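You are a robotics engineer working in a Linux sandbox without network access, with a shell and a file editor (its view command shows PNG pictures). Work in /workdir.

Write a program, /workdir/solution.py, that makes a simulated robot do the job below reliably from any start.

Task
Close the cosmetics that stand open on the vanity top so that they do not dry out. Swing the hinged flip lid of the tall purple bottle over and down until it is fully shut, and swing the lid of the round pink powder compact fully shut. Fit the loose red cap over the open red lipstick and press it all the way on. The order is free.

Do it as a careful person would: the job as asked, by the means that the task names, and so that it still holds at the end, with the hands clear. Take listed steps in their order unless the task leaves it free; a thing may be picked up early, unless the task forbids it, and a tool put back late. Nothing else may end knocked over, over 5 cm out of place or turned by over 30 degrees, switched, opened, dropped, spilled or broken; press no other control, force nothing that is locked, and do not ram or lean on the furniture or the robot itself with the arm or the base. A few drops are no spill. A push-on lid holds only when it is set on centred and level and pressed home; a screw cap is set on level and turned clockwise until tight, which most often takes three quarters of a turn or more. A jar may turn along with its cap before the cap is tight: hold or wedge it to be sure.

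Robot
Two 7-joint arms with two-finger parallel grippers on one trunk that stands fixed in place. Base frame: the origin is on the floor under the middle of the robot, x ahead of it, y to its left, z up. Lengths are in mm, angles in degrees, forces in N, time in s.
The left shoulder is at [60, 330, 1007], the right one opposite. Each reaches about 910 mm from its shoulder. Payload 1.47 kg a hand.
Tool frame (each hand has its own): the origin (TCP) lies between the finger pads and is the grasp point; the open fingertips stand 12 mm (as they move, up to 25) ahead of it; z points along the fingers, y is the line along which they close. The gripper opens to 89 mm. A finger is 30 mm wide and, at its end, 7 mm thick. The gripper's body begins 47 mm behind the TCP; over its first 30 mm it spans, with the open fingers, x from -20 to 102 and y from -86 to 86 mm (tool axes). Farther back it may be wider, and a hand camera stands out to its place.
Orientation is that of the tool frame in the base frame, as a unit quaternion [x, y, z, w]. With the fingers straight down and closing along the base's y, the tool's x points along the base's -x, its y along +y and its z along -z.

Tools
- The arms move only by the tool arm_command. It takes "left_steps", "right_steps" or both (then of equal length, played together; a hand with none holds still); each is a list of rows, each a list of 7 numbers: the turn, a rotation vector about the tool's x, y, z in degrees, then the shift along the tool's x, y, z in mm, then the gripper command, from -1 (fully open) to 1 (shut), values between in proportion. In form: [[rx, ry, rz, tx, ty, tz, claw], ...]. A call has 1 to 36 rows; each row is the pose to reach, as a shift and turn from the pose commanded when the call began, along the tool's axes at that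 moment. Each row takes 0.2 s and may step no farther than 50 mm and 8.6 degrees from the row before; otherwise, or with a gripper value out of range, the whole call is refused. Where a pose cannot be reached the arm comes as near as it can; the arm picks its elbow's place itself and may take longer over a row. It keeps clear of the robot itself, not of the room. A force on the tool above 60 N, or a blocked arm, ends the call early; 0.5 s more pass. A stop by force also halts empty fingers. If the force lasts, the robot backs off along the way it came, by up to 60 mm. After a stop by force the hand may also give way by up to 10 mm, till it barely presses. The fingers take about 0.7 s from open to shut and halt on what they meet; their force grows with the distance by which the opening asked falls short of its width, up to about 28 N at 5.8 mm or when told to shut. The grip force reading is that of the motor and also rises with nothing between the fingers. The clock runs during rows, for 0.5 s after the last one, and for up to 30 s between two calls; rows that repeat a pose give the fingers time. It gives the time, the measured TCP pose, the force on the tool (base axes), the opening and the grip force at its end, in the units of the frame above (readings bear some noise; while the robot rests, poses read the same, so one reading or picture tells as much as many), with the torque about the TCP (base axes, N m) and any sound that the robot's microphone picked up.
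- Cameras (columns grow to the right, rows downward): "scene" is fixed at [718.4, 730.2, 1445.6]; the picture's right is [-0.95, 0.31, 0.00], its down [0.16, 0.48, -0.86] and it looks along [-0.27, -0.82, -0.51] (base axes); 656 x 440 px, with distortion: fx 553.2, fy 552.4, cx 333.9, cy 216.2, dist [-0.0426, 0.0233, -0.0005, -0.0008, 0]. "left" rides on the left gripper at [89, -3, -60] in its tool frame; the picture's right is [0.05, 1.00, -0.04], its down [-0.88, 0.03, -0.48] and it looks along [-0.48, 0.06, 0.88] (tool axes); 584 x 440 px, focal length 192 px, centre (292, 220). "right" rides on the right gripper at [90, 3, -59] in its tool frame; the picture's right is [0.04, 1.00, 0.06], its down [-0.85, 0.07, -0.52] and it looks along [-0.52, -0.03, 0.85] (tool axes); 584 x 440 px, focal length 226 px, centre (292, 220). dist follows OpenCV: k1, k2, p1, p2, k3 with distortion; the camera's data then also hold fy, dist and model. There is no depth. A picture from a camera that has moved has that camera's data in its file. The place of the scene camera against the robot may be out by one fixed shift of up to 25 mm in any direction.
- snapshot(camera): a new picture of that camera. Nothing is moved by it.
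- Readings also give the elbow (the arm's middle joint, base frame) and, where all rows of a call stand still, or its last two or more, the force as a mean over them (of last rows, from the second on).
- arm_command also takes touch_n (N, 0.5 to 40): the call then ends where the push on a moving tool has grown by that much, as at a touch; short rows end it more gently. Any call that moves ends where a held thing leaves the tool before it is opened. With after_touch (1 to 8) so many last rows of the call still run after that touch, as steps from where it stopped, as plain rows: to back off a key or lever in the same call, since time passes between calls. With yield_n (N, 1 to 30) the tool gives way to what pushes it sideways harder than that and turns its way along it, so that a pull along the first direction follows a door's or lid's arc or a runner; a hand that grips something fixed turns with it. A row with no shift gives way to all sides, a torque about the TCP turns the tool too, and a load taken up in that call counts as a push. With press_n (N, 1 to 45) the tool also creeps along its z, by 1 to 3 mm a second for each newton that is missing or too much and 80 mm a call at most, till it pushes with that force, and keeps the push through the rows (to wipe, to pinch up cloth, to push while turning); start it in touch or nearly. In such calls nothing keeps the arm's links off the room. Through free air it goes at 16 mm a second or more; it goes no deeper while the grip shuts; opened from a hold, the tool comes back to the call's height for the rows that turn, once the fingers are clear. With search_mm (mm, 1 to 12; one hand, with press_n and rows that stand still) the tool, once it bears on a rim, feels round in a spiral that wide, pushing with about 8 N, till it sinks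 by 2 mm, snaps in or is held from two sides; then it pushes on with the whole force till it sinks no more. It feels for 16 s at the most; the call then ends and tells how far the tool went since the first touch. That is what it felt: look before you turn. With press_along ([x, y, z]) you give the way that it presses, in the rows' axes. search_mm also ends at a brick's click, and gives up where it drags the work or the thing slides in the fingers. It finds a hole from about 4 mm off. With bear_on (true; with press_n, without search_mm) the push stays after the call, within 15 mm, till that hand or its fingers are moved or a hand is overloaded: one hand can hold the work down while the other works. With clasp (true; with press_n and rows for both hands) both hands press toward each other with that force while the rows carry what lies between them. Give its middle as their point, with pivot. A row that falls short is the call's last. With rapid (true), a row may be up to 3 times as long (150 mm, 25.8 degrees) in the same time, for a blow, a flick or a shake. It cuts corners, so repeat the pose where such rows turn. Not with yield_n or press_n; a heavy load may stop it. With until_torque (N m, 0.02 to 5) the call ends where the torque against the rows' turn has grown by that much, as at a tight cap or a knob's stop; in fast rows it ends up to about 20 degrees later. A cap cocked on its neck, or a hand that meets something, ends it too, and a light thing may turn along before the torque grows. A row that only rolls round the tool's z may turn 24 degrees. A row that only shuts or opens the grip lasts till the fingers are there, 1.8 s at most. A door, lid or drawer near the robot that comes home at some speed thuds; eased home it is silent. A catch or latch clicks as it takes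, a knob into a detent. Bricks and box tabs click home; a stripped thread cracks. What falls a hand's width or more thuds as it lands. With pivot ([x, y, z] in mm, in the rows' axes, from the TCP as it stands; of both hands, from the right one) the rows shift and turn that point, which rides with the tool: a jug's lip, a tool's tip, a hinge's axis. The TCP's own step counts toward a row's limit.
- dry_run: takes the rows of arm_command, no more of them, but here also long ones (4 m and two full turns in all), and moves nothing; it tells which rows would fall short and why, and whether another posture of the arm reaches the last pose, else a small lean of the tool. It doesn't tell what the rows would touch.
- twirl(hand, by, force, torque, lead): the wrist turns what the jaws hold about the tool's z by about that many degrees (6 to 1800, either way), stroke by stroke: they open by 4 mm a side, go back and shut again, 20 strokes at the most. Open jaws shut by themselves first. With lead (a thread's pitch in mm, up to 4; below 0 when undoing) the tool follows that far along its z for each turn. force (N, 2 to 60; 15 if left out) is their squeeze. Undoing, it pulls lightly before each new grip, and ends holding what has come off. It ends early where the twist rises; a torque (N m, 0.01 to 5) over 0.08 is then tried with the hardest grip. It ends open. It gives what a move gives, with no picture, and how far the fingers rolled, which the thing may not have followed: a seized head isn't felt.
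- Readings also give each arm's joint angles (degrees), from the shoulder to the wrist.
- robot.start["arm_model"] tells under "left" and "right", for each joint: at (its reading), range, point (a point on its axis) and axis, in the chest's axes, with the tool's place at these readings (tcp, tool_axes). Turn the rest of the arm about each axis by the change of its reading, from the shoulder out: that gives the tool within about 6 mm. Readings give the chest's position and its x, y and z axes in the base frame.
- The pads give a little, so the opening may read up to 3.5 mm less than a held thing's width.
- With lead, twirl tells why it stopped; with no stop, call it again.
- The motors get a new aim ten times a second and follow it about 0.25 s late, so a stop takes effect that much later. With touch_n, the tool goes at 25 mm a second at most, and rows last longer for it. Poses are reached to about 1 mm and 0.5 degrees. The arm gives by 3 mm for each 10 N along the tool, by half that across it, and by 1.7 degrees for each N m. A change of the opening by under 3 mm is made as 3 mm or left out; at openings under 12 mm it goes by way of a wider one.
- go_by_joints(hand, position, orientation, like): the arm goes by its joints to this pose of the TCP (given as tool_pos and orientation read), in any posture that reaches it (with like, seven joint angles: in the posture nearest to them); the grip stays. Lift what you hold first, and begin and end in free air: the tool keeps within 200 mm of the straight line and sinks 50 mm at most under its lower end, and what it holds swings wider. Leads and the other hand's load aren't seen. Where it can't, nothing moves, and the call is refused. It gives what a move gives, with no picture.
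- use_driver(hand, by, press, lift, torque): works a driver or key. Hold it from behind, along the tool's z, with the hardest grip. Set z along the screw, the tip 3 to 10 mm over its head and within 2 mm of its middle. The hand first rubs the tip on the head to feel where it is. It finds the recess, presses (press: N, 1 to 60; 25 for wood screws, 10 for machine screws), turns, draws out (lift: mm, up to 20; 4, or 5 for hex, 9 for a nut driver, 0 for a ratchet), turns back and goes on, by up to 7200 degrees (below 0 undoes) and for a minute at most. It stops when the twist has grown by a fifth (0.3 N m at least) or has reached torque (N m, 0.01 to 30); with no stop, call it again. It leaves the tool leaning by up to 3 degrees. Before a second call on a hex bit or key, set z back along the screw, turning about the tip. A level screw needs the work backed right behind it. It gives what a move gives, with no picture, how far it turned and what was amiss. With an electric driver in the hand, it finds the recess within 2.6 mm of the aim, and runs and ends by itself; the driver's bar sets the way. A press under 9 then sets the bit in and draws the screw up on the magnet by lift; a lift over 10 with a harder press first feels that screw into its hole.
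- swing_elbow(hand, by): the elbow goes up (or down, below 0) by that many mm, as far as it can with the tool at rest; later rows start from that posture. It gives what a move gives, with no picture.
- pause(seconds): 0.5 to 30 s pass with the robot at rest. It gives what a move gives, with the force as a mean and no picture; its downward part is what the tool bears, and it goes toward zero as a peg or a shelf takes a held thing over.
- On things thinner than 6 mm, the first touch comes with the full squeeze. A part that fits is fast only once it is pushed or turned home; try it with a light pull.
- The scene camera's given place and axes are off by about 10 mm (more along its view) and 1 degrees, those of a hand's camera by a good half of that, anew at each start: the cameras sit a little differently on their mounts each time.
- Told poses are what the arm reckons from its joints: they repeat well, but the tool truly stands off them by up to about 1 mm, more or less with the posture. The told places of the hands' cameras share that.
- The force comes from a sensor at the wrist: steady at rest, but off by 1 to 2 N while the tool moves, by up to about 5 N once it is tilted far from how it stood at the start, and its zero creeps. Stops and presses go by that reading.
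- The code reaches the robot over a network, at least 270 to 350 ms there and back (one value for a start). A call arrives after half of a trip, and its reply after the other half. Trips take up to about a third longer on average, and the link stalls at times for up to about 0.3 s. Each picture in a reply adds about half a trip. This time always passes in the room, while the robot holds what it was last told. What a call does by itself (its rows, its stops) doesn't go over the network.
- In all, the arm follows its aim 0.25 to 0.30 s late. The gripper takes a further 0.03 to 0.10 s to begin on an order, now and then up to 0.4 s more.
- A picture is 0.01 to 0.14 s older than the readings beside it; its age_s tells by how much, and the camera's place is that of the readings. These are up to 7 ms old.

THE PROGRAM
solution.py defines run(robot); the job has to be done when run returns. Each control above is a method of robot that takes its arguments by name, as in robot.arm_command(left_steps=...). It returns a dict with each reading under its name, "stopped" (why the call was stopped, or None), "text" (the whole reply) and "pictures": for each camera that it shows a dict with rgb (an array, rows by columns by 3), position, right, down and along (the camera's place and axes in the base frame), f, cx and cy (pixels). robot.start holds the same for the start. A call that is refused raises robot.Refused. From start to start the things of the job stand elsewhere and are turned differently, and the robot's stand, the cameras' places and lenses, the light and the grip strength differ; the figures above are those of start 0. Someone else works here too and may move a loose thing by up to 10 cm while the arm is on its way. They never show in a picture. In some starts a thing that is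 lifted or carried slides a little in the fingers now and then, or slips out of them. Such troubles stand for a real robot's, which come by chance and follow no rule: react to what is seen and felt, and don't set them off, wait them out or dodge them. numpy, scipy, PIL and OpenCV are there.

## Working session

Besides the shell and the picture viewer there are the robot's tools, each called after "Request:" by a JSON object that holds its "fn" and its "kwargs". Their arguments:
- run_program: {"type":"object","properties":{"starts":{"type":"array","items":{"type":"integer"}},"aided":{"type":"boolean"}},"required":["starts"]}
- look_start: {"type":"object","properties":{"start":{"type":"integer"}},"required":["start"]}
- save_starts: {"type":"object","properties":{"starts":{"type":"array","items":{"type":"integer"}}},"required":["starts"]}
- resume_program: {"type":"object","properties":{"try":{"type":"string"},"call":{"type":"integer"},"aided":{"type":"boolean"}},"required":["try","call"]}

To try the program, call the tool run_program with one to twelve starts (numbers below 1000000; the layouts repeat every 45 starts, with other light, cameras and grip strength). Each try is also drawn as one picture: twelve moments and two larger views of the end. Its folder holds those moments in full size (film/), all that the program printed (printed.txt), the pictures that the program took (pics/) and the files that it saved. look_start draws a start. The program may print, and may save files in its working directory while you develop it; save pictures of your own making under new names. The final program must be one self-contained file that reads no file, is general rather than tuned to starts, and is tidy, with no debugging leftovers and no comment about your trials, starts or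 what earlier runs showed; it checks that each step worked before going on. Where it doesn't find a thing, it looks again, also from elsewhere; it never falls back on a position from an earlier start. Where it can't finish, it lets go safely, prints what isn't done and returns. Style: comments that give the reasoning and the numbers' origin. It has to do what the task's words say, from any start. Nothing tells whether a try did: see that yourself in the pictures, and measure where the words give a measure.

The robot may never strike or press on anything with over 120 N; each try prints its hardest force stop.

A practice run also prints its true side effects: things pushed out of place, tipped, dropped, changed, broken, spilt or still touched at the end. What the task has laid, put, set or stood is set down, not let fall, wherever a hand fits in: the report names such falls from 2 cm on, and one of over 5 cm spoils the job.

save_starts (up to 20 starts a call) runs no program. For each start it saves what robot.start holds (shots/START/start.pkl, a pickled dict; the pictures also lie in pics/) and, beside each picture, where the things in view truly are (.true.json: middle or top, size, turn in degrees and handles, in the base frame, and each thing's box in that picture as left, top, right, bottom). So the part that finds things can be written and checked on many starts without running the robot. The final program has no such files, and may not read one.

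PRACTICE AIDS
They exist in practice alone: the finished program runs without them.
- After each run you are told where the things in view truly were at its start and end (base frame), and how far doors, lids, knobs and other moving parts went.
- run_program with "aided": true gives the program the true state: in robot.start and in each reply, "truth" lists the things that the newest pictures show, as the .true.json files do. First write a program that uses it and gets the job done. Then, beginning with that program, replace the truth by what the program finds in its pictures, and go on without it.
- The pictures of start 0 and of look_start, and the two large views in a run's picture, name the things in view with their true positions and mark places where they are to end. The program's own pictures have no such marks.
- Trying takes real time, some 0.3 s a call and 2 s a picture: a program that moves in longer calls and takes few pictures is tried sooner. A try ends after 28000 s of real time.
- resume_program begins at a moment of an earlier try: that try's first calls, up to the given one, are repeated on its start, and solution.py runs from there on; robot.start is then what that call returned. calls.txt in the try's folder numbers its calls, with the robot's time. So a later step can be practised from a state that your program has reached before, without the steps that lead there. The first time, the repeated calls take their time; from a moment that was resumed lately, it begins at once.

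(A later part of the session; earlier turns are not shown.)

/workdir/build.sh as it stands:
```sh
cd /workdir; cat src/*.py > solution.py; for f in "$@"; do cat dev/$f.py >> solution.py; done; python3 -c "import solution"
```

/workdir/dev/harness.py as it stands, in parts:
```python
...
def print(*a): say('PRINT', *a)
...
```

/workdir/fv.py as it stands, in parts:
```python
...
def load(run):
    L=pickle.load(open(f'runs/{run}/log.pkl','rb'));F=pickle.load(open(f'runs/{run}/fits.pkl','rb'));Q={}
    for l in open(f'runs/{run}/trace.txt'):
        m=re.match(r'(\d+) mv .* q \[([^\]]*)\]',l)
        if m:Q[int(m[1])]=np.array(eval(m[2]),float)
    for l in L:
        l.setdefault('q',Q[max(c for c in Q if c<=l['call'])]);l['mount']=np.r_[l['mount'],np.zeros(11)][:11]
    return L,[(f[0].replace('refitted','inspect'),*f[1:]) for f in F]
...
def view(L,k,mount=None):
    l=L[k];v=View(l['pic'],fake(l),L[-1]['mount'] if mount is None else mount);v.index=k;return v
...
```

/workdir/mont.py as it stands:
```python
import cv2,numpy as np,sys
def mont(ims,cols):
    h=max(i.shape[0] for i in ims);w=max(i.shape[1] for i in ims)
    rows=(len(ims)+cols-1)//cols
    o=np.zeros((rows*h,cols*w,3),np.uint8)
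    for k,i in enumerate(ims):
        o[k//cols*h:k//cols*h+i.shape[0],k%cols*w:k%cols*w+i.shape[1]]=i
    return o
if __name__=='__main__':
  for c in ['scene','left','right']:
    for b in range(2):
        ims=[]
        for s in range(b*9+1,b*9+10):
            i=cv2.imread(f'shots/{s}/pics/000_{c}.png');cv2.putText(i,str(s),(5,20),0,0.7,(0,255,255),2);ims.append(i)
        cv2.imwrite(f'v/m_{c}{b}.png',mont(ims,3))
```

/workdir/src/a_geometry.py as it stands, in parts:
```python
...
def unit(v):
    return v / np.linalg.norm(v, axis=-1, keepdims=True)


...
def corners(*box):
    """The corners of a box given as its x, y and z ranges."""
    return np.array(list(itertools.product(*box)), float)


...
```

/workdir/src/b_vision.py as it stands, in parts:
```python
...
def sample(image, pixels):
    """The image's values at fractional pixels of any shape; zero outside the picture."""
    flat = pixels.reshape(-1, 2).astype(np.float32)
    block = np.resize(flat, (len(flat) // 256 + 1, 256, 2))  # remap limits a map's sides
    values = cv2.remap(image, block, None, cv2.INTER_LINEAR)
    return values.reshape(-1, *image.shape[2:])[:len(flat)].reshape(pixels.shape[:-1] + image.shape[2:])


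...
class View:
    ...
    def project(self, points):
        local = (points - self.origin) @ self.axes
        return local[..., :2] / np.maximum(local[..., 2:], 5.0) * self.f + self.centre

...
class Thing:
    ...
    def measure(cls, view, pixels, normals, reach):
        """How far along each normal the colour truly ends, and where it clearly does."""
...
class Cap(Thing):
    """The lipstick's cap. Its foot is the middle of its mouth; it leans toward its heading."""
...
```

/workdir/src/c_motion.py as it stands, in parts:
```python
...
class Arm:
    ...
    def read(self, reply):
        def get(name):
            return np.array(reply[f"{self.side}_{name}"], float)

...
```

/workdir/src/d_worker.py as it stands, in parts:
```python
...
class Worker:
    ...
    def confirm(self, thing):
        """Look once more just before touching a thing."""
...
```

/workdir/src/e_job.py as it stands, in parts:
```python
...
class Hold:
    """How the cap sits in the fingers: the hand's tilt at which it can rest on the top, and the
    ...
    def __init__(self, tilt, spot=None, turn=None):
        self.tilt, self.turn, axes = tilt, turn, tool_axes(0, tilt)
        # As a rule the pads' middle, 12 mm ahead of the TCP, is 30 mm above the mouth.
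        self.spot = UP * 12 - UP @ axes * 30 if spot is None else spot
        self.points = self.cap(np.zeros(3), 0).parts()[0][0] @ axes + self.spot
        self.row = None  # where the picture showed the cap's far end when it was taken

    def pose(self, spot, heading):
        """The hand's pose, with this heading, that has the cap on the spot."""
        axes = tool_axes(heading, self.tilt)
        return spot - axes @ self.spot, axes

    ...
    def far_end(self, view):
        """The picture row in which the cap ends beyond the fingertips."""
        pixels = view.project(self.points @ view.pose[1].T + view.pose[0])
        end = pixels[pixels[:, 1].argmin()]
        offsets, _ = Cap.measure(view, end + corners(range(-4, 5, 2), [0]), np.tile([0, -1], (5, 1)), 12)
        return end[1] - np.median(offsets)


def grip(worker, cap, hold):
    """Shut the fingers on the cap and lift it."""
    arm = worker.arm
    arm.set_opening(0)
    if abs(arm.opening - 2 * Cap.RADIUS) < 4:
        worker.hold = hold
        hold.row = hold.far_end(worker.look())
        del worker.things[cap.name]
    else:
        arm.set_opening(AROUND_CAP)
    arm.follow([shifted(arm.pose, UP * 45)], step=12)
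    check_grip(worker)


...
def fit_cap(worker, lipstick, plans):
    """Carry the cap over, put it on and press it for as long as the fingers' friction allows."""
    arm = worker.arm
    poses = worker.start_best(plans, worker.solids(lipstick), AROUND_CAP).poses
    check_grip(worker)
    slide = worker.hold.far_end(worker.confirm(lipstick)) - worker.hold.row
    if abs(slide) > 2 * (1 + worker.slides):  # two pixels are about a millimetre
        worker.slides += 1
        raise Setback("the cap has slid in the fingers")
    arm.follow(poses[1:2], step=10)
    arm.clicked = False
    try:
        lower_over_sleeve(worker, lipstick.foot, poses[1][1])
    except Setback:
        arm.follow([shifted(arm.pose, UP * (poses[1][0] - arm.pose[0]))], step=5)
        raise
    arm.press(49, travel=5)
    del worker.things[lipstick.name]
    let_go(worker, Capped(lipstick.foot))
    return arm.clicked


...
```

View /workdir/runs/021_start33/film.png

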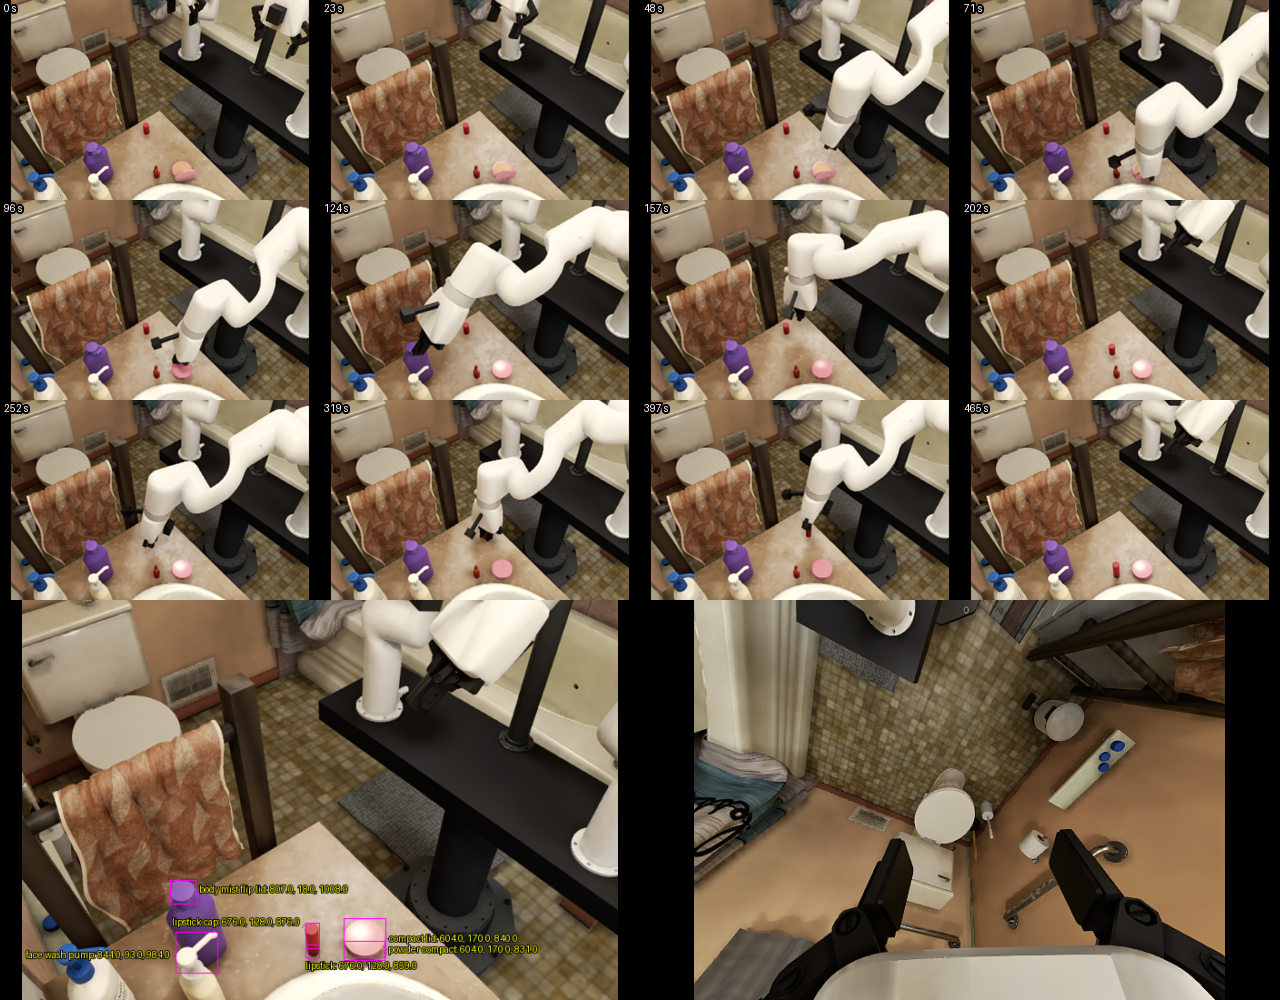

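View /workdir/runs/021_start35/film.png

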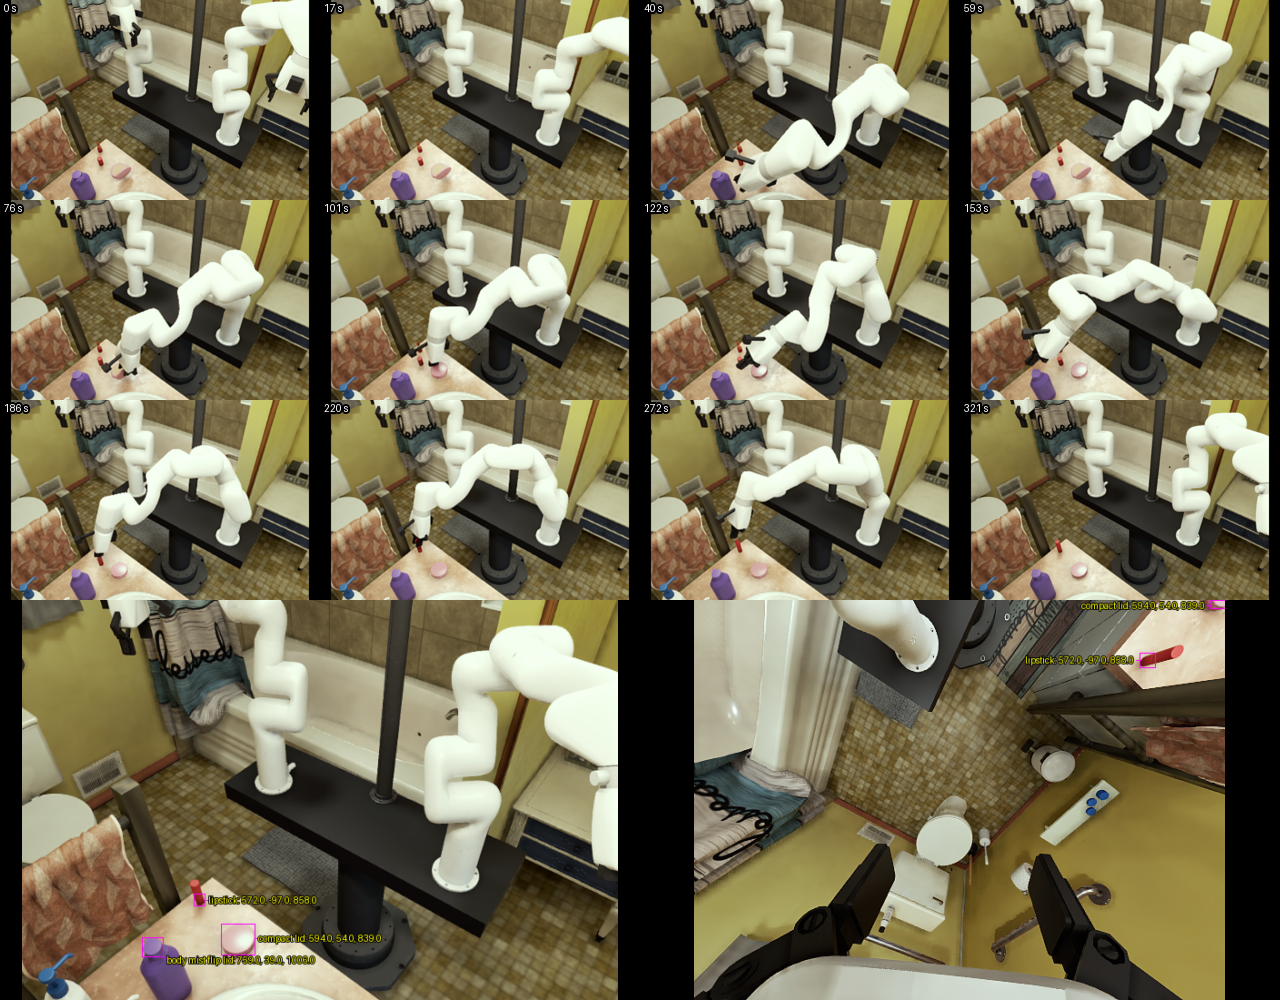

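```bash
cd /workdir/runs/021_start33; ls . film; ls pics | grep png | tr '\n' ' '; echo; sed -n 140,260p calls.txt | grep -v "dry_run\|pause" | cut -c1-150 | head -80
```

```text
.:
calls.txt
film
film.png
pics
printed.txt
solution.py

film:
00_0s.png
01_23s.png
02_48s.png
03_71s.png
04_96s.png
05_124s.png
06_157s.png
07_202s.png
08_252s.png
09_319s.png
10_397s.png
11_465s.png
000_left.png 000_right.png 000_scene.png 011_left.png 016_left.png 020_left.png 030_left.png 035_left.png 040_left.png 045_left.png 050_left.png 055_left.png 061_left.png 074_left.png 091_left.png 096_left.png 101_left.png 106_left.png 123_left.png 127_left.png 132_left.png 136_left.png 142_left.png 146_left.png 152_left.png 168_left.png 172_left.png 177_left.png 181_left.png 186_left.png 190_left.png 194_left.png 200_left.png 204_left.png 217_left.png 222_left.png 226_left.png 231_left.png 235_left.png 239_left.png 244_left.png 249_left.png 253_left.png 266_left.png 270_left.png 275_left.png 279_left.png 284_left.png 289_left.png 302_left.png 306_left.png 310_left.png 314_left.png 320_left.png 324_left.png 329_left.png 357_left.png 361_left.png 365_left.png 
140 206.1 s snapshot
142 209.3 s arm_command
144 210.9 s snapshot
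146 213.9 s arm_command
148 215.6 s snapshot
150 223.4 s arm_command
152 225.0 s snapshot
154 227.8 s arm_command
156 229.4 s snapshot
158 231.8 s arm_command
160 233.3 s snapshot
162 236.1 s arm_command
164 237.7 s snapshot
166 241.8 s arm_command
167 243.3 s arm_command
169 244.9 s snapshot
170 247.0 s arm_command
171 248.2 s arm_command
173 249.8 s snapshot
174 251.7 s arm_command
176 253.7 s arm_command
178 255.8 s arm_command
180 258.6 s arm_command
181 260.9 s go_by_joints
183 263.3 s arm_command
185 264.9 s snapshot
187 268.3 s arm_command
189 269.9 s snapshot
191 272.7 s arm_command
193 274.3 s snapshot
195 281.4 s arm_command
197 283.0 s snapshot
199 285.8 s arm_command
201 287.4 s snapshot
203 291.1 s arm_command
205 292.6 s snapshot
207 296.2 s arm_command
209 297.8 s snapshot
211 300.0 s arm_command
212 301.4 s arm_command
214 303.0 s snapshot
215 305.9 s arm_command
216 307.1 s arm_command
218 308.7 s snapshot
219 310.5 s arm_command
221 313.1 s arm_command
222 319.1 s arm_command
223 320.5 s arm_command
224 321.8 s arm_command
225 323.6 s arm_command
226 325.1 s arm_command
228 327.7 s arm_command
230 329.3 s snapshot
232 332.1 s arm_command
234 333.7 s snapshot
236 337.1 s arm_command
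238 338.7 s snapshot
240 343.0 s arm_command
242 344.5 s snapshot
244 346.6 s arm_command
245 348.1 s arm_command
247 349.7 s snapshot
248 352.7 s arm_command
249 354.2 s arm_command
251 355.9 s snapshot
252 357.7 s arm_command
254 361.8 s arm_command
255 367.8 s arm_command
256 369.2 s arm_command
257 370.4 s arm_command
258 372.2 s arm_command
259 373.7 s arm_command
```

```bash
cd /workdir; ls runs/021_start35/pics | grep png | tail -14 | tr '\n' ' '; cat runs/021_start35/pics/$(ls runs/021_start35/pics | grep json | tail -1) | head -c 700; python3 - <<'E'
import cv2,numpy as np
from mont import mont
ims=[]
for k in (146,152,204,217,222,231):
    im=cv2.imread(f'runs/021_start33/pics/{k}_left.png');im=im[100:400,92:492].copy();cv2.putText(im,str(k),(3,14),0,.5,(255,0,0),1);ims.append(im)
cv2.imwrite('v/log.png',mont(ims,3))
E
```

```text
133_left.png 137_left.png 143_left.png 147_left.png 153_left.png 183_left.png 187_left.png 191_left.png 196_left.png 200_left.png 205_left.png 222_left.png 227_left.png 231_left.png {"position": [690.1, -8.5, 1198.2], "right": [-0.3754, -0.9266, -0.0255], "down": [-0.9126, 0.3646, 0.1852], "along": [-0.1622, 0.0927, -0.9823], "f": 210.5, "cx": 292.0, "cy": 220.0, "age_s": 0.091}
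```

View /workdir/v/log.png

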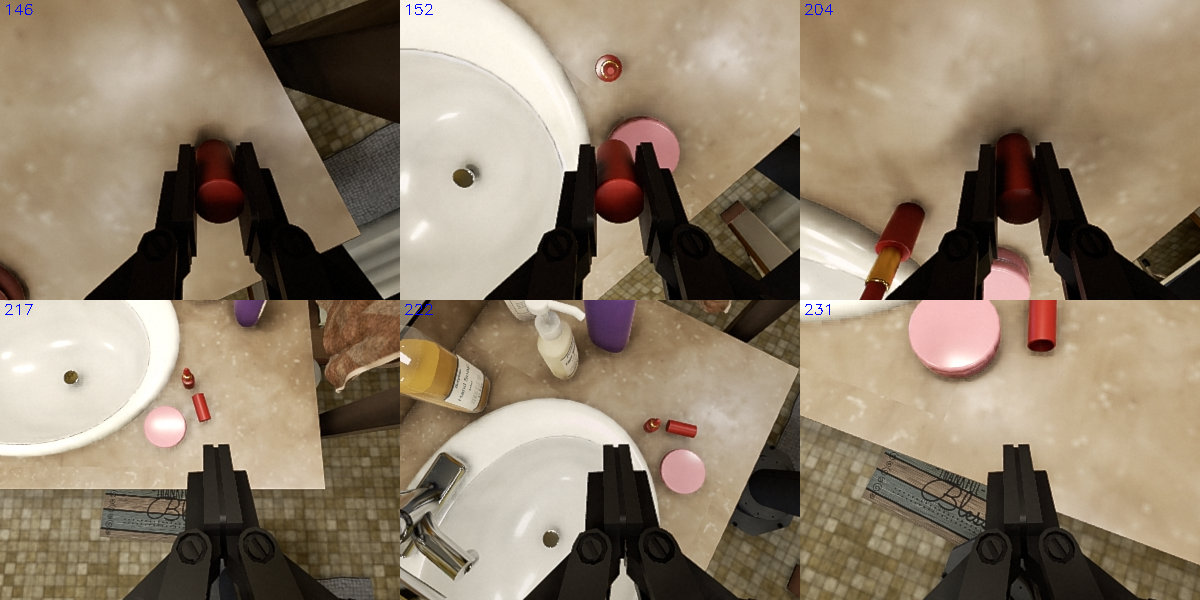

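```bash
cd /workdir; ls runs/021_start37/pics | grep png | tail -26 | tr '\n' ' '; python3 - <<'E'
import cv2,numpy as np,glob
from mont import mont
ims=[]
for k in (146,152):
    im=cv2.imread(f'runs/021_start33/pics/{k}_left.png');im=im[215:335,255:365];im=cv2.resize(im,None,fx=4,fy=4,interpolation=cv2.INTER_CUBIC);im=(255*(im/255)**.7).astype(np.uint8)
    for y in range(0,480,40):cv2.line(im,(0,y),(20,y),(255,0,0));cv2.line(im,(420,y),(440,y),(255,0,0))
    ims.append(im)
cv2.imwrite('v/log.png',mont(ims,2))
E
```

```text
082_left.png 094_left.png 113_left.png 118_left.png 123_left.png 127_left.png 144_left.png 149_left.png 154_left.png 158_left.png 164_left.png 168_left.png 174_left.png 190_left.png 194_left.png 199_left.png 203_left.png 208_left.png 212_left.png 216_left.png 222_left.png 226_left.png 232_left.png 259_left.png 263_left.png 267_left.png 
```

View /workdir/v/log.png

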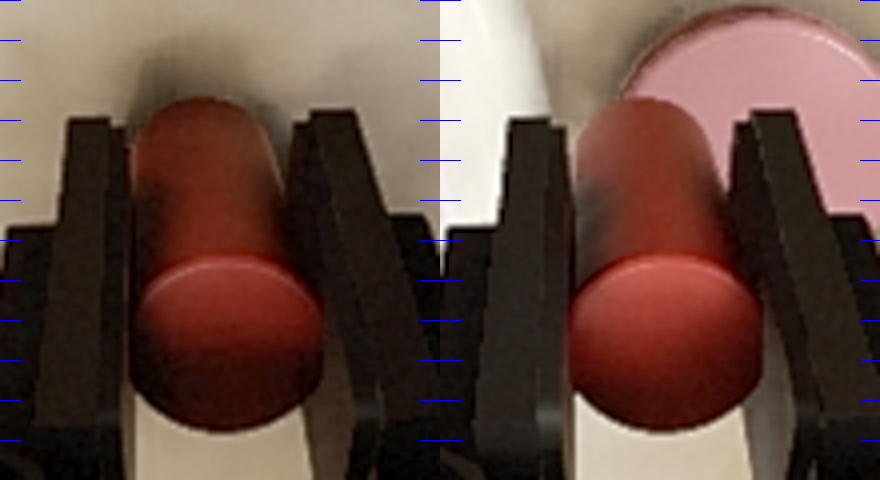

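```bash
cd /workdir; sh build.sh harness; cat > t36.py <<'E'
from fv import *
import glob
ims=[]
def prof(rgb,line):
    c=sample(rgb,line[:,None]+corners(range(-4,5,2),[0])).mean(1)
    return np.linalg.norm(np.gradient(np.log(c+8),axis=0),axis=1)
for p in sorted(glob.glob('runs/01[3-9]*/log.pkl')+glob.glob('runs/020*/log.pkl')):
    run=p.split('/')[1]
    try: L,F=load(run)
    except Exception as e: continue
    old=[l.split()[1][:5] for l in open(f'runs/{run}/printed.txt') if l.startswith('slide')]
    for k,l in enumerate(L[:-1]):
        if l['tag']=='grip' and L[k+1]['tag']=='confirm':
            a,b=view(L,k),view(L,k+1)
            tilt=np.degrees(np.arccos(-a.pose[1][2,2]));h=Hold(tilt)
            px=a.project(h.points@a.pose[1].T+a.pose[0]);far,near=px[px[:,1].argmin()],px[px[:,1].argmax()]
            line=far+np.outer(np.arange(-12,np.linalg.norm(near-far)+12),unit(near-far))
            A,B=prof(a.rgb,line),prof(b.rgb,line)
            c=np.correlate(A-A.mean(),B-B.mean(),'full')/len(A)/A.std()/B.std()
            o=old.pop(0) if old else ''
            print(run,k,'tilt %d'%round(tilt),'old',o,'new',c.argmax()-len(A)+1,'c0 %.2f max %.2f'%(c[len(A)-1],c.max()))
            if c.argmax()!=len(A)-1 or (o and abs(float(o))>1):
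                for v in(a,b):
                    x,y=line.mean(0).astype(int);im=v.rgb[y-65:y+65,x-40:x+40].astype(np.uint8)[...,::-1];im=cv2.resize(im,None,fx=2,fy=2);im=(255*(im/255)**.7).astype(np.uint8);cv2.putText(im,run,(3,14),0,.5,(255,0,0),1);ims.append(im)
cv2.imwrite('v/log.png',mont(ims,8))
E
python3 t36.py | head -70
```

```text
016_start13 31 tilt 25 old 0.198 new 0 c0 0.95 max 0.95
017_start1 20 tilt 10 old 0.480 new 0 c0 0.91 max 0.91
017_start10 20 tilt 20 old -2.32 new 3 c0 0.56 max 0.65
017_start10 30 tilt 20 old 0.280 new 0 c0 0.58 max 0.58
017_start14 20 tilt 20 old 0.332 new 0 c0 0.95 max 0.95
017_start15 27 tilt 20 old 0.082 new 0 c0 0.91 max 0.91
017_start20 27 tilt 20 old 0.269 new 69 c0 0.49 max 0.66
017_start26 27 tilt 70 old -0.22 new 0 c0 0.87 max 0.87
017_start4 20 tilt 10 old -0.59 new 0 c0 0.74 max 0.74
017_start8 20 tilt 10 old 0.214 new -1 c0 0.65 max 0.71
018_start16 20 tilt 15 old 0.180 new 0 c0 0.67 max 0.67
018_start17 20 tilt 25 old 1.099 new -1 c0 0.47 max 0.89
018_start18 20 tilt 45 old -0.29 new 0 c0 0.84 max 0.84
018_start19 20 tilt 10 old 0.637 new 0 c0 0.82 max 0.82
018_start21 20 tilt 10 old 0.371 new 0 c0 0.89 max 0.89
018_start22 20 tilt 10 old 0.616 new 0 c0 0.90 max 0.90
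018_start23 20 tilt 35 old -0.38 new 0 c0 0.88 max 0.88
018_start24 20 tilt 10 old 0.034 new 0 c0 0.98 max 0.98
018_start25 20 tilt 50 old 0.214 new 0 c0 0.94 max 0.94
018_start27 20 tilt 10 old 0.200 new 0 c0 0.84 max 0.84
018_start29 20 tilt 55 old 0.002 new 0 c0 0.94 max 0.94
018_start30 20 tilt 10 old -0.59 new -1 c0 0.60 max 0.63
019_start52 28 tilt 50 old -0.08 new -1 c0 0.73 max 0.82
019_start52 38 tilt 60 old  new 0 c0 0.79 max 0.79
019_start57 27 tilt 35 old 0.098 new 0 c0 0.92 max 0.92
019_start57 37 tilt 50 old  new -1 c0 0.47 max 0.54
020_start20 31 tilt 20 old 0.297 new -1 c0 0.50 max 0.57
020_start58 31 tilt 25 old 0.012 new 0 c0 0.96 max 0.96
020_start74 25 tilt 55 old 0.148 new 0 c0 0.86 max 0.86
```

View /workdir/v/log.png

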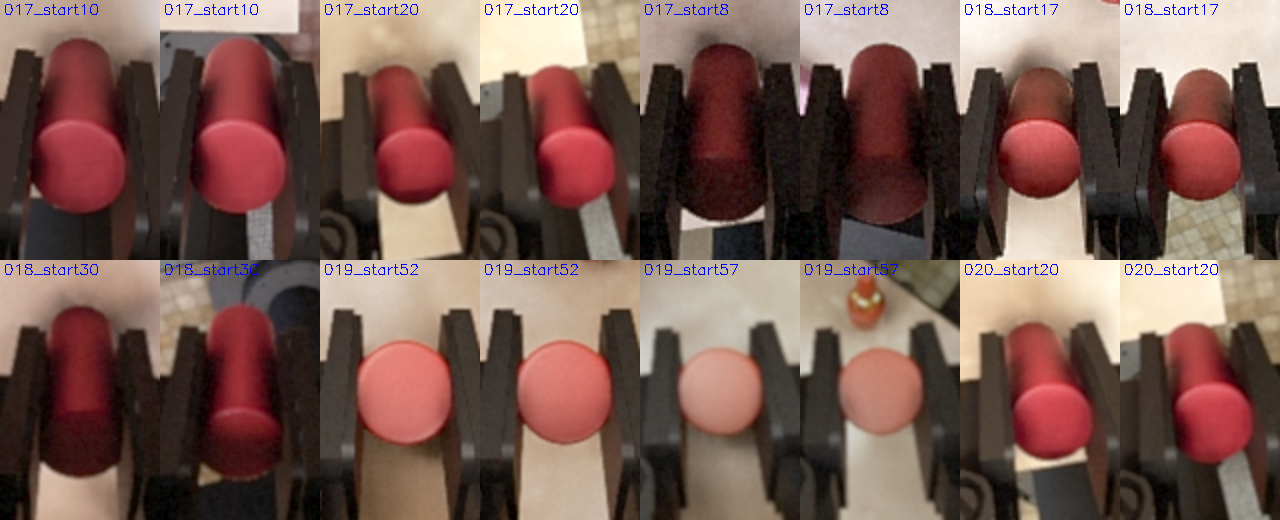

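```bash
cd /workdir; cat > t37.py <<'E'
from fv import *
import glob
pairs=[]
if not os.path.exists('v/pairs.pkl'):
  for p in sorted(glob.glob('runs/01[3-9]*/log.pkl')+glob.glob('runs/020*/log.pkl')):
    run=p.split('/')[1]
    try: L,F=load(run)
    except Exception as e: continue
    for k,l in enumerate(L[:-1]):
        if l['tag']=='grip' and L[k+1]['tag']=='confirm':
            a,b=view(L,k),view(L,k+1)
            h=Hold(np.degrees(np.arccos(-a.pose[1][2,2])))
            px=a.project(h.points@a.pose[1].T+a.pose[0]);end=px[px[:,1].argmin()]
            off,_=Cap.measure(a,end+corners(range(-4,5,2),[0]),np.tile([0,-1],(5,1)),12)
            pairs.append((run,a.rgb,b.rgb,end-[0,np.median(off)]))
  rd=lambda r,k:cv2.imread(f'runs/{r}/pics/{k}_left.png')[...,::-1].astype(np.float32)
  pairs.append(('33',rd('021_start33',146),rd('021_start33',152),np.array([305.,239.])))
  pickle.dump(pairs,open('v/pairs.pkl','wb'))
pairs=pickle.load(open('v/pairs.pkl','rb'))
def edge(rgb,end):
    strip=sample(rgb,end+corners(range(-3,4),np.arange(-3,3.1,.5)).reshape(7,-1,2)).mean(0)
    change=np.linalg.norm(np.log((strip[2:]+8)/(strip[:-2]+8)),axis=1)   # rows -2.5..2.5
    return change[3:8].max(),change[3:8].max()/max(change[:4].min(),change[7:].min())
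for run,a,b,end in pairs:
    print(run,' '.join('%d:%.2f/%.1f'%(d,*edge(b,end+[0,d])) for d in (0,-6,-4,-2.5,2.5,4,6)))
E
python3 t37.py | head -70
```

```text
016_start13 0:0.60/21.1 -6:0.02/2.8 -4:0.01/1.0 -2:0.04/1.3 2:0.29/1.0 4:0.05/1.9 6:0.05/1.5
017_start1 0:1.52/13.5 -6:0.00/1.1 -4:0.03/1.3 -2:0.07/1.0 2:1.22/1.4 4:0.09/1.6 6:0.04/1.0
017_start10 0:0.29/1.6 -6:0.02/1.4 -4:0.89/4.6 -2:0.89/5.0 2:0.16/1.0 4:0.03/1.3 6:0.02/2.8
017_start10 0:0.34/5.7 -6:0.88/38.5 -4:0.13/1.0 -2:0.10/1.0 2:0.22/1.0 4:0.02/1.0 6:0.02/1.7
017_start14 0:0.84/6.8 -6:0.01/2.2 -4:0.02/1.0 -2:0.11/1.0 2:0.64/1.0 4:0.05/1.0 6:0.01/1.1
017_start15 0:0.97/16.3 -6:0.03/1.9 -4:0.02/1.3 -2:0.05/1.0 2:0.21/1.0 4:0.03/1.1 6:0.03/2.3
017_start20 0:0.92/13.8 -6:0.00/1.7 -4:0.01/1.0 -2:0.08/1.0 2:0.72/1.1 4:0.05/1.0 6:0.05/1.9
017_start26 0:0.64/8.4 -6:0.05/3.7 -4:0.07/2.5 -2:0.14/1.0 2:0.19/1.0 4:0.08/1.1 6:0.03/4.5
017_start4 0:0.81/8.8 -6:0.44/1.8 -4:0.33/1.0 -2:0.35/1.0 2:0.40/1.3 4:0.10/2.1 6:0.10/3.7
017_start8 0:1.54/11.0 -6:0.01/9.1 -4:0.03/1.3 -2:0.08/1.0 2:0.79/1.0 4:0.03/1.0 6:0.09/2.2
018_start16 0:1.27/14.9 -6:0.00/1.0 -4:0.01/1.0 -2:0.09/1.0 2:0.32/1.0 4:0.05/1.0 6:0.04/2.7
018_start17 0:1.28/17.0 -6:0.01/3.8 -4:0.01/1.0 -2:0.04/1.0 2:1.23/2.4 4:0.10/1.4 6:0.10/4.5
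018_start18 0:0.41/1.4 -6:1.15/22.6 -4:1.15/13.8 -2:0.14/1.0 2:0.57/4.6 4:0.09/1.1 6:0.07/2.6
018_start19 0:1.43/8.3 -6:0.01/1.3 -4:0.01/1.0 -2:0.04/4.3 2:1.39/1.9 4:0.12/1.0 6:0.04/2.4
018_start21 0:1.67/7.0 -6:0.02/1.1 -4:0.02/1.0 -2:0.03/1.0 2:0.97/1.0 4:0.09/1.3 6:0.02/3.2
018_start22 0:1.33/8.3 -6:0.04/1.6 -4:0.01/1.0 -2:0.05/1.2 2:1.49/2.2 4:0.08/1.0 6:0.04/3.5
018_start23 0:0.40/8.6 -6:0.05/1.2 -4:0.08/1.7 -2:0.08/1.7 2:0.13/1.0 4:0.02/1.0 6:0.03/1.1
018_start24 0:1.78/24.6 -6:0.02/1.0 -4:0.02/1.3 -2:0.08/1.1 2:1.04/1.0 4:0.07/1.3 6:0.10/3.4
018_start25 0:0.87/5.4 -6:0.02/5.1 -4:0.02/1.5 -2:0.08/1.0 2:0.48/1.7 4:0.07/1.0 6:0.02/2.8
018_start27 0:1.87/12.7 -6:0.01/1.4 -4:0.02/1.0 -2:0.05/1.0 2:1.03/1.0 4:0.09/1.0 6:0.07/4.9
018_start29 0:0.68/6.8 -6:0.04/1.3 -4:0.04/1.6 -2:0.07/1.0 2:0.13/1.1 4:0.07/1.0 6:0.02/1.0
018_start30 0:0.32/2.4 -6:0.09/2.3 -4:0.09/1.0 -2:0.20/1.0 2:0.22/1.0 4:0.04/1.6 6:0.04/3.7
019_start52 0:0.56/5.9 -6:0.01/6.3 -4:0.02/1.0 -2:0.07/1.0 2:0.37/3.8 4:0.06/1.0 6:0.02/3.3
019_start52 0:0.61/5.2 -6:0.04/1.4 -4:0.01/1.0 -2:0.07/1.0 2:0.29/2.5 4:0.11/1.0 6:0.03/1.0
019_start57 0:0.16/1.6 -6:0.37/2.2 -4:0.07/1.0 -2:0.10/1.0 2:0.30/2.9 4:0.19/1.0 6:0.06/7.1
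019_start57 0:0.37/5.0 -6:0.09/1.0 -4:0.03/1.0 -2:0.10/1.0 2:0.11/1.0 4:0.07/1.0 6:0.03/1.1
020_start20 0:1.02/9.4 -6:0.01/7.2 -4:0.01/1.0 -2:0.07/1.0 2:0.67/1.0 4:0.07/1.0 6:0.03/1.7
020_start58 0:1.34/55.3 -6:0.07/9.3 -4:0.07/1.5 -2:0.04/1.3 2:0.08/1.5 4:0.11/4.6 6:0.11/10.8
020_start74 0:0.39/4.9 -6:0.02/1.0 -4:0.01/1.0 -2:0.06/1.0 2:1.30/3.7 4:1.70/21.2 6:0.35/1.0
33 0:0.99/10.0 -6:0.24/1.1 -4:0.18/1.8 -2:0.13/1.3 2:0.08/1.0 4:0.02/1.0 6:0.03/4.2
```

```bash
cd /workdir && python3 - <<'E'
def sub(p,a,b):
    s=open(p).read();assert s.count(a)==1,(p,a);open(p,'w').write(s.replace(a,b))
p='src/e_job.py'
sub(p,"        self.row = None  # where the picture showed the cap's far end when it was taken","        self.end = None  # where the picture showed the cap's far end when it was taken")
sub(p,'''        """The picture row in which the cap ends beyond the fingertips."""''','''        """The pixel at which the cap's colour ends beyond the fingertips."""''')
sub(p,'''        return end[1] - np.median(offsets)
''','''        return end - [0, np.median(offsets)]

    def has_slid(self, view):
        """Whether that end has moved by over two pixels, or about a millimetre. Something red
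        behind the cap seems to move it too, but leaves an edge, a step of a fifth, where it was."""
        strip = self.end + corners(range(-3, 4), np.arange(-1.5, 1.6, 0.5)).reshape(7, -1, 2)
        colours = np.log(sample(view.rgb, strip).mean(0) + 8)
        step = np.linalg.norm(colours[2:] - colours[:-2], axis=1).max()
        return abs(self.far_end(view) - self.end)[1] > 2 and step < 0.2
''')
sub(p,"hold.row = hold.far_end","hold.end = hold.far_end")
sub(p,'''    slide = worker.hold.far_end(worker.confirm(lipstick)) - worker.hold.row
    if abs(slide) > 2 * (1 + worker.slides):  # two pixels are about a millimetre
''','''    if worker.hold.has_slid(worker.confirm(lipstick)) and worker.slides < 3:  # after that, touch has to do
''')
E
sh build.sh harness; python3 - <<'E'
import cv2,numpy as np,glob
from mont import mont
ims=[]
for k in (168,174):
    im=cv2.imread(f'runs/021_start37/pics/{k}_left.png');im=im[200:340,235:365];im=cv2.resize(im,None,fx=3,fy=3,interpolation=cv2.INTER_CUBIC);im=(255*(im/255)**.7).astype(np.uint8)
    for y in range(0,480,30):cv2.line(im,(0,y),(20,y),(255,0,0));cv2.line(im,(370,y),(440,y),(255,0,0))
    ims.append(im)
import json
for k in (196,200,222,227):
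    j=json.load(open(f'runs/021_start35/pics/{k}_left.json'));d=np.array([572,-97,860])-j['position']
    x,y=[int(j['f']*(d@j[a])/(d@j['along'])+j[c]) for a,c in(('right','cx'),('down','cy'))]
    im=np.pad(cv2.imread(f'runs/021_start35/pics/{k}_left.png'),((50,50),(50,50),(0,0)))[y+8:y+92,x+11:x+89];ims.append(cv2.resize(im,None,fx=5,fy=5,interpolation=cv2.INTER_CUBIC))
cv2.imwrite('v/log.png',mont(ims,3))
E
```

```text
(no output)
```

View /workdir/v/log.png

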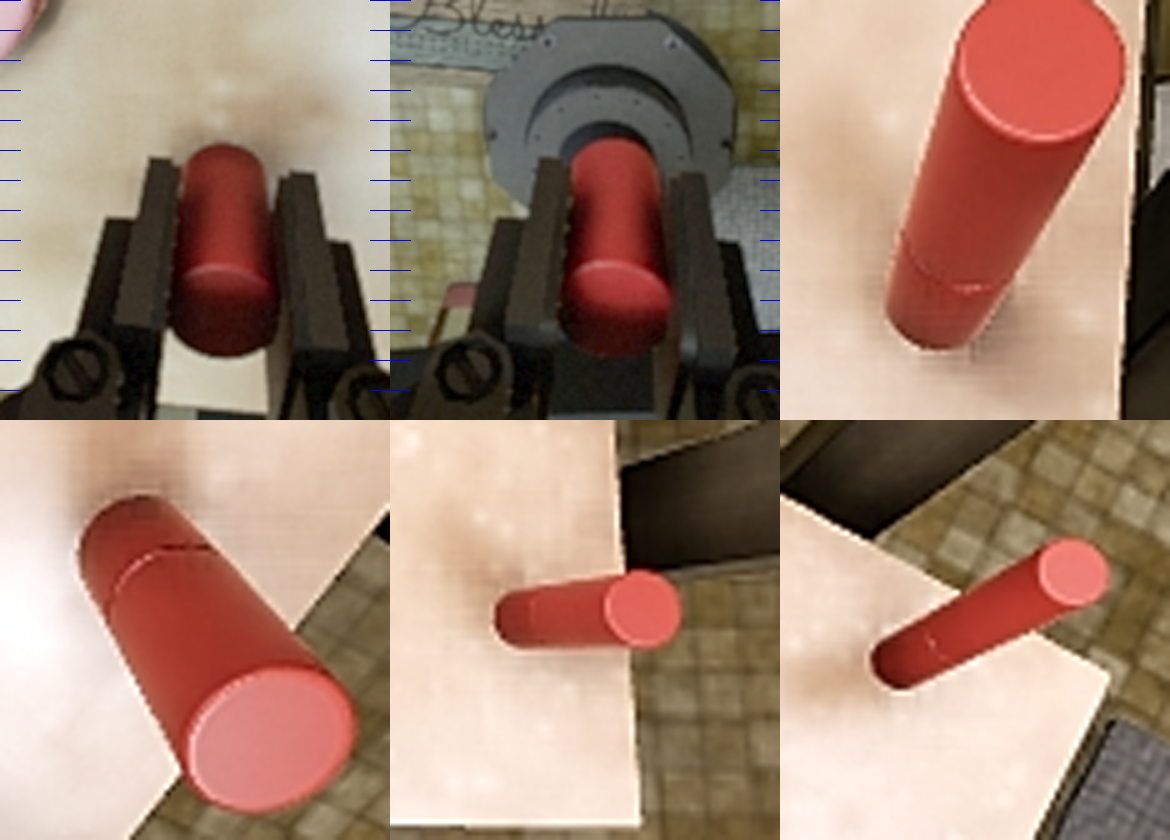

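```bash
cd /workdir && cat > solution.py <<'E'
def run(robot):
    s=robot.start
    print([l for l in s['text'].split('\n') if not l.startswith(('right','chest','truth'))])
    r=robot.snapshot(camera='left')
    print([(t['name'],t['centre'],t.get('tilt')) for t in r['truth'] if 'lipstick' in t['name']])
E
```

```text
(no output)
```

Request:
{"fn": "resume_program", "kwargs": {"try": "021_start33", "call": 176, "aided": true}}

```text
start 33: the program ran to its end; ended at 254 s after 1 calls; force stops 0; side effects: lipstick/cap tipped; picture: runs/022_start33/film.png
truly, at the start (base frame, mm): body mist flip lid middle [807.0, 49.0, 1015.0], turned to 130.0 degrees (shut 0.0, open 150.0); compact lid middle [624.0, 205.0, 870.0], turned to 91.3 degrees (shut 0.0, open 120.0); lipstick middle [677.0, 128.0, 859.0], turned 47.0 degrees; lipstick cap middle [593.0, -28.0, 848.0], turned -166.0 degrees
truly, at the end (base frame, mm): body mist flip lid middle [807.0, 18.0, 1008.0], turned to -0.0 degrees (shut 0.0, open 150.0); compact lid middle [604.0, 170.0, 840.0], turned to -0.0 degrees (shut 0.0, open 120.0); lipstick middle [677.0, 128.0, 859.0], turned 47.0 degrees; lipstick cap middle [631.0, 110.0, 835.0], turned 103.0 degrees; powder compact middle [604.0, 170.0, 831.0], turned -31.0 degrees; body mist bottle middle [807.0, 18.0, 915.0], turned 1.0 degrees; face wash pump middle [844.0, 93.0, 984.0], slid to -0.0 (shut 0.0, open 14.0); face wash pump bottle middle [852.0, 94.0, 890.0], turned -81.0 degrees; hand towel middle [771.0, -137.0, 969.0], its own corners [[888.0, -119.0, 812.0], [641.0, -121.0, 837.0], [663.0, -153.0, 816.0], [906.0, -153.0, 848.0]], 11% lying open; daily lotion pump middle [958.0, 25.0, 1028.0], slid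 to -0.0 (shut 0.0, open 14.0); daily lotion pump bottle middle [965.0, 20.0, 912.0], turned -122.0 degrees; sink stopper middle [746.0, 399.0, 721.0], slid to 0.0 (shut 0.0, open 16.0)
truly, parts that move: body mist flip lid turns from 0 (shut) to 150 (open) degrees: 130 at the start, -0 to 130 on the way, -0 at the end; compact lid turns from 0 (shut) to 120 (open) degrees: 91.3 at the start, -0 to 91.3 on the way, -0 at the end; face wash pump slides from 0 (shut) to 14 (open) mm: -0 at the start, -0 to -0 on the way, -0 at the end; hand soap pump slides from 0 (shut) to 14 (open) mm: -0 at the start, -0 to -0 on the way, -0 at the end; daily lotion pump slides from 0 (shut) to 14 (open) mm: -0 at the start, -0 to -0 on the way, -0 at the end; far vanity top drawer slides from 0 (shut) to 379 (open) mm: 0 at the start, 0 to 0 on the way, 0 at the end; sink faucet lever turns from 0 (shut) to 30 (open) degrees: -0 at the start, -0 to -0 on the way, -0 at the end; sink stopper slides from 0 (shut) to 16 (open) mm: 0 at the start, 0 to 0 on the way, 0 at the end
['t: 253.7', 'left_tool_pos: [638.1, 118.2, 969.3]', 'left_orientation: [0.843, -0.531, 0.075, 0.044]', 'left_wrist_force: [-0.1, 0.1, -0.4]', 'left_torque: [0.03, -0.05, 0.0]', 'left_gripper_width: 0.0', 'left_grip_force: 22.6', 'left_joint angles: [16.4, 22.9, 1.8, 88.5, 7.2, 61.7, -49.4]', 'left_elbow: [215.0, 283.2, 1256.1]', "left joints allow a turn about the tool's z of: [130.0, -240.0]", 'stopped in row 5 (left hand): the held thing left the tool; the commanded pose is now the measured one']
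[('lipstick', [677.0, 128.0, 859.0], 0), ('lipstick cap', [631.0, 110.0, 835.0], 89)]
```

Request:
{"fn": "resume_program", "kwargs": {"try": "021_start33", "call": 174, "aided": true}}

```text
start 33: the program ran to its end; ended at 252 s after 1 calls; force stops 0; side effects: lipstick/cap is still touched; picture: runs/023_start33/film.png
truly, at the start (base frame, mm): body mist flip lid middle [807.0, 49.0, 1015.0], turned to 130.0 degrees (shut 0.0, open 150.0); compact lid middle [624.0, 205.0, 870.0], turned to 91.3 degrees (shut 0.0, open 120.0); lipstick middle [677.0, 128.0, 859.0], turned 47.0 degrees; lipstick cap middle [593.0, -28.0, 848.0], turned -166.0 degrees
truly, at the end (base frame, mm): body mist flip lid middle [807.0, 18.0, 1008.0], turned to -0.0 degrees (shut 0.0, open 150.0); compact lid middle [604.0, 170.0, 840.0], turned to -0.0 degrees (shut 0.0, open 120.0); lipstick middle [677.0, 128.0, 859.0], turned 47.0 degrees; lipstick cap middle [633.0, 53.0, 893.0], turned 180.0 degrees; powder compact middle [604.0, 170.0, 831.0], turned -31.0 degrees; body mist bottle middle [807.0, 18.0, 915.0], turned 1.0 degrees; face wash pump bottle middle [852.0, 94.0, 890.0], turned -81.0 degrees; face wash pump middle [844.0, 93.0, 984.0], slid to -0.0 (shut 0.0, open 14.0); hand towel middle [771.0, -137.0, 969.0], its own corners [[888.0, -119.0, 812.0], [641.0, -121.0, 837.0], [663.0, -153.0, 816.0], [906.0, -153.0, 848.0]], 11% lying open; daily lotion pump bottle middle [965.0, 20.0, 912.0], turned -122.0 degrees; daily lotion pump middle [958.0, 25.0, 1028.0], slid to -0.0 (shut 0.0, open 14.0); sink stopper middle [746.0, 399.0, 721.0], slid to 0.0 (shut 0.0, open 16.0)
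truly, parts that move: body mist flip lid turns from 0 (shut) to 150 (open) degrees: 130 at the start, -0 to 130 on the way, -0 at the end; compact lid turns from 0 (shut) to 120 (open) degrees: 91.3 at the start, -0 to 91.3 on the way, -0 at the end; face wash pump slides from 0 (shut) to 14 (open) mm: -0 at the start, -0 to -0 on the way, -0 at the end; hand soap pump slides from 0 (shut) to 14 (open) mm: -0 at the start, -0 to -0 on the way, -0 at the end; daily lotion pump slides from 0 (shut) to 14 (open) mm: -0 at the start, -0 to -0 on the way, -0 at the end; far vanity top drawer slides from 0 (shut) to 379 (open) mm: 0 at the start, 0 to 0 on the way, 0 at the end; sink faucet lever turns from 0 (shut) to 30 (open) degrees: -0 at the start, -0 to -0 on the way, -0 at the end; sink stopper slides from 0 (shut) to 16 (open) mm: 0 at the start, 0 to 0 on the way, 0 at the end
['t: 251.7', 'left_tool_pos: [631.9, 54.7, 913.5]', 'left_orientation: [0.838, -0.539, 0.072, 0.046]', 'left_wrist_force: [-0.1, -0.3, 0.1]', 'left_torque: [0.04, -0.02, 0.01]', 'left_gripper_width: 20.1', 'left_grip_force: 27.8', 'left_joint angles: [21.5, 29.1, 2.9, 88.6, 6.1, 55.1, -44.8]', 'left_elbow: [234.0, 259.2, 1238.1]', "left joints allow a turn about the tool's z of: [160.0, -240.0]"]
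[('lipstick', [677.0, 128.0, 859.0], 0), ('lipstick cap', [633.0, 53.0, 893.0], 0)]
```

```bash
cd /workdir && grep -n "has_slid" src/e_job.py && sh build.sh harness && wc -l solution.py
```

```text
157:    def has_slid(self, view):
366:    if worker.hold.has_slid(worker.confirm(lipstick)) and worker.slides < 3:  # after that, touch has to do
1745 solution.py
```

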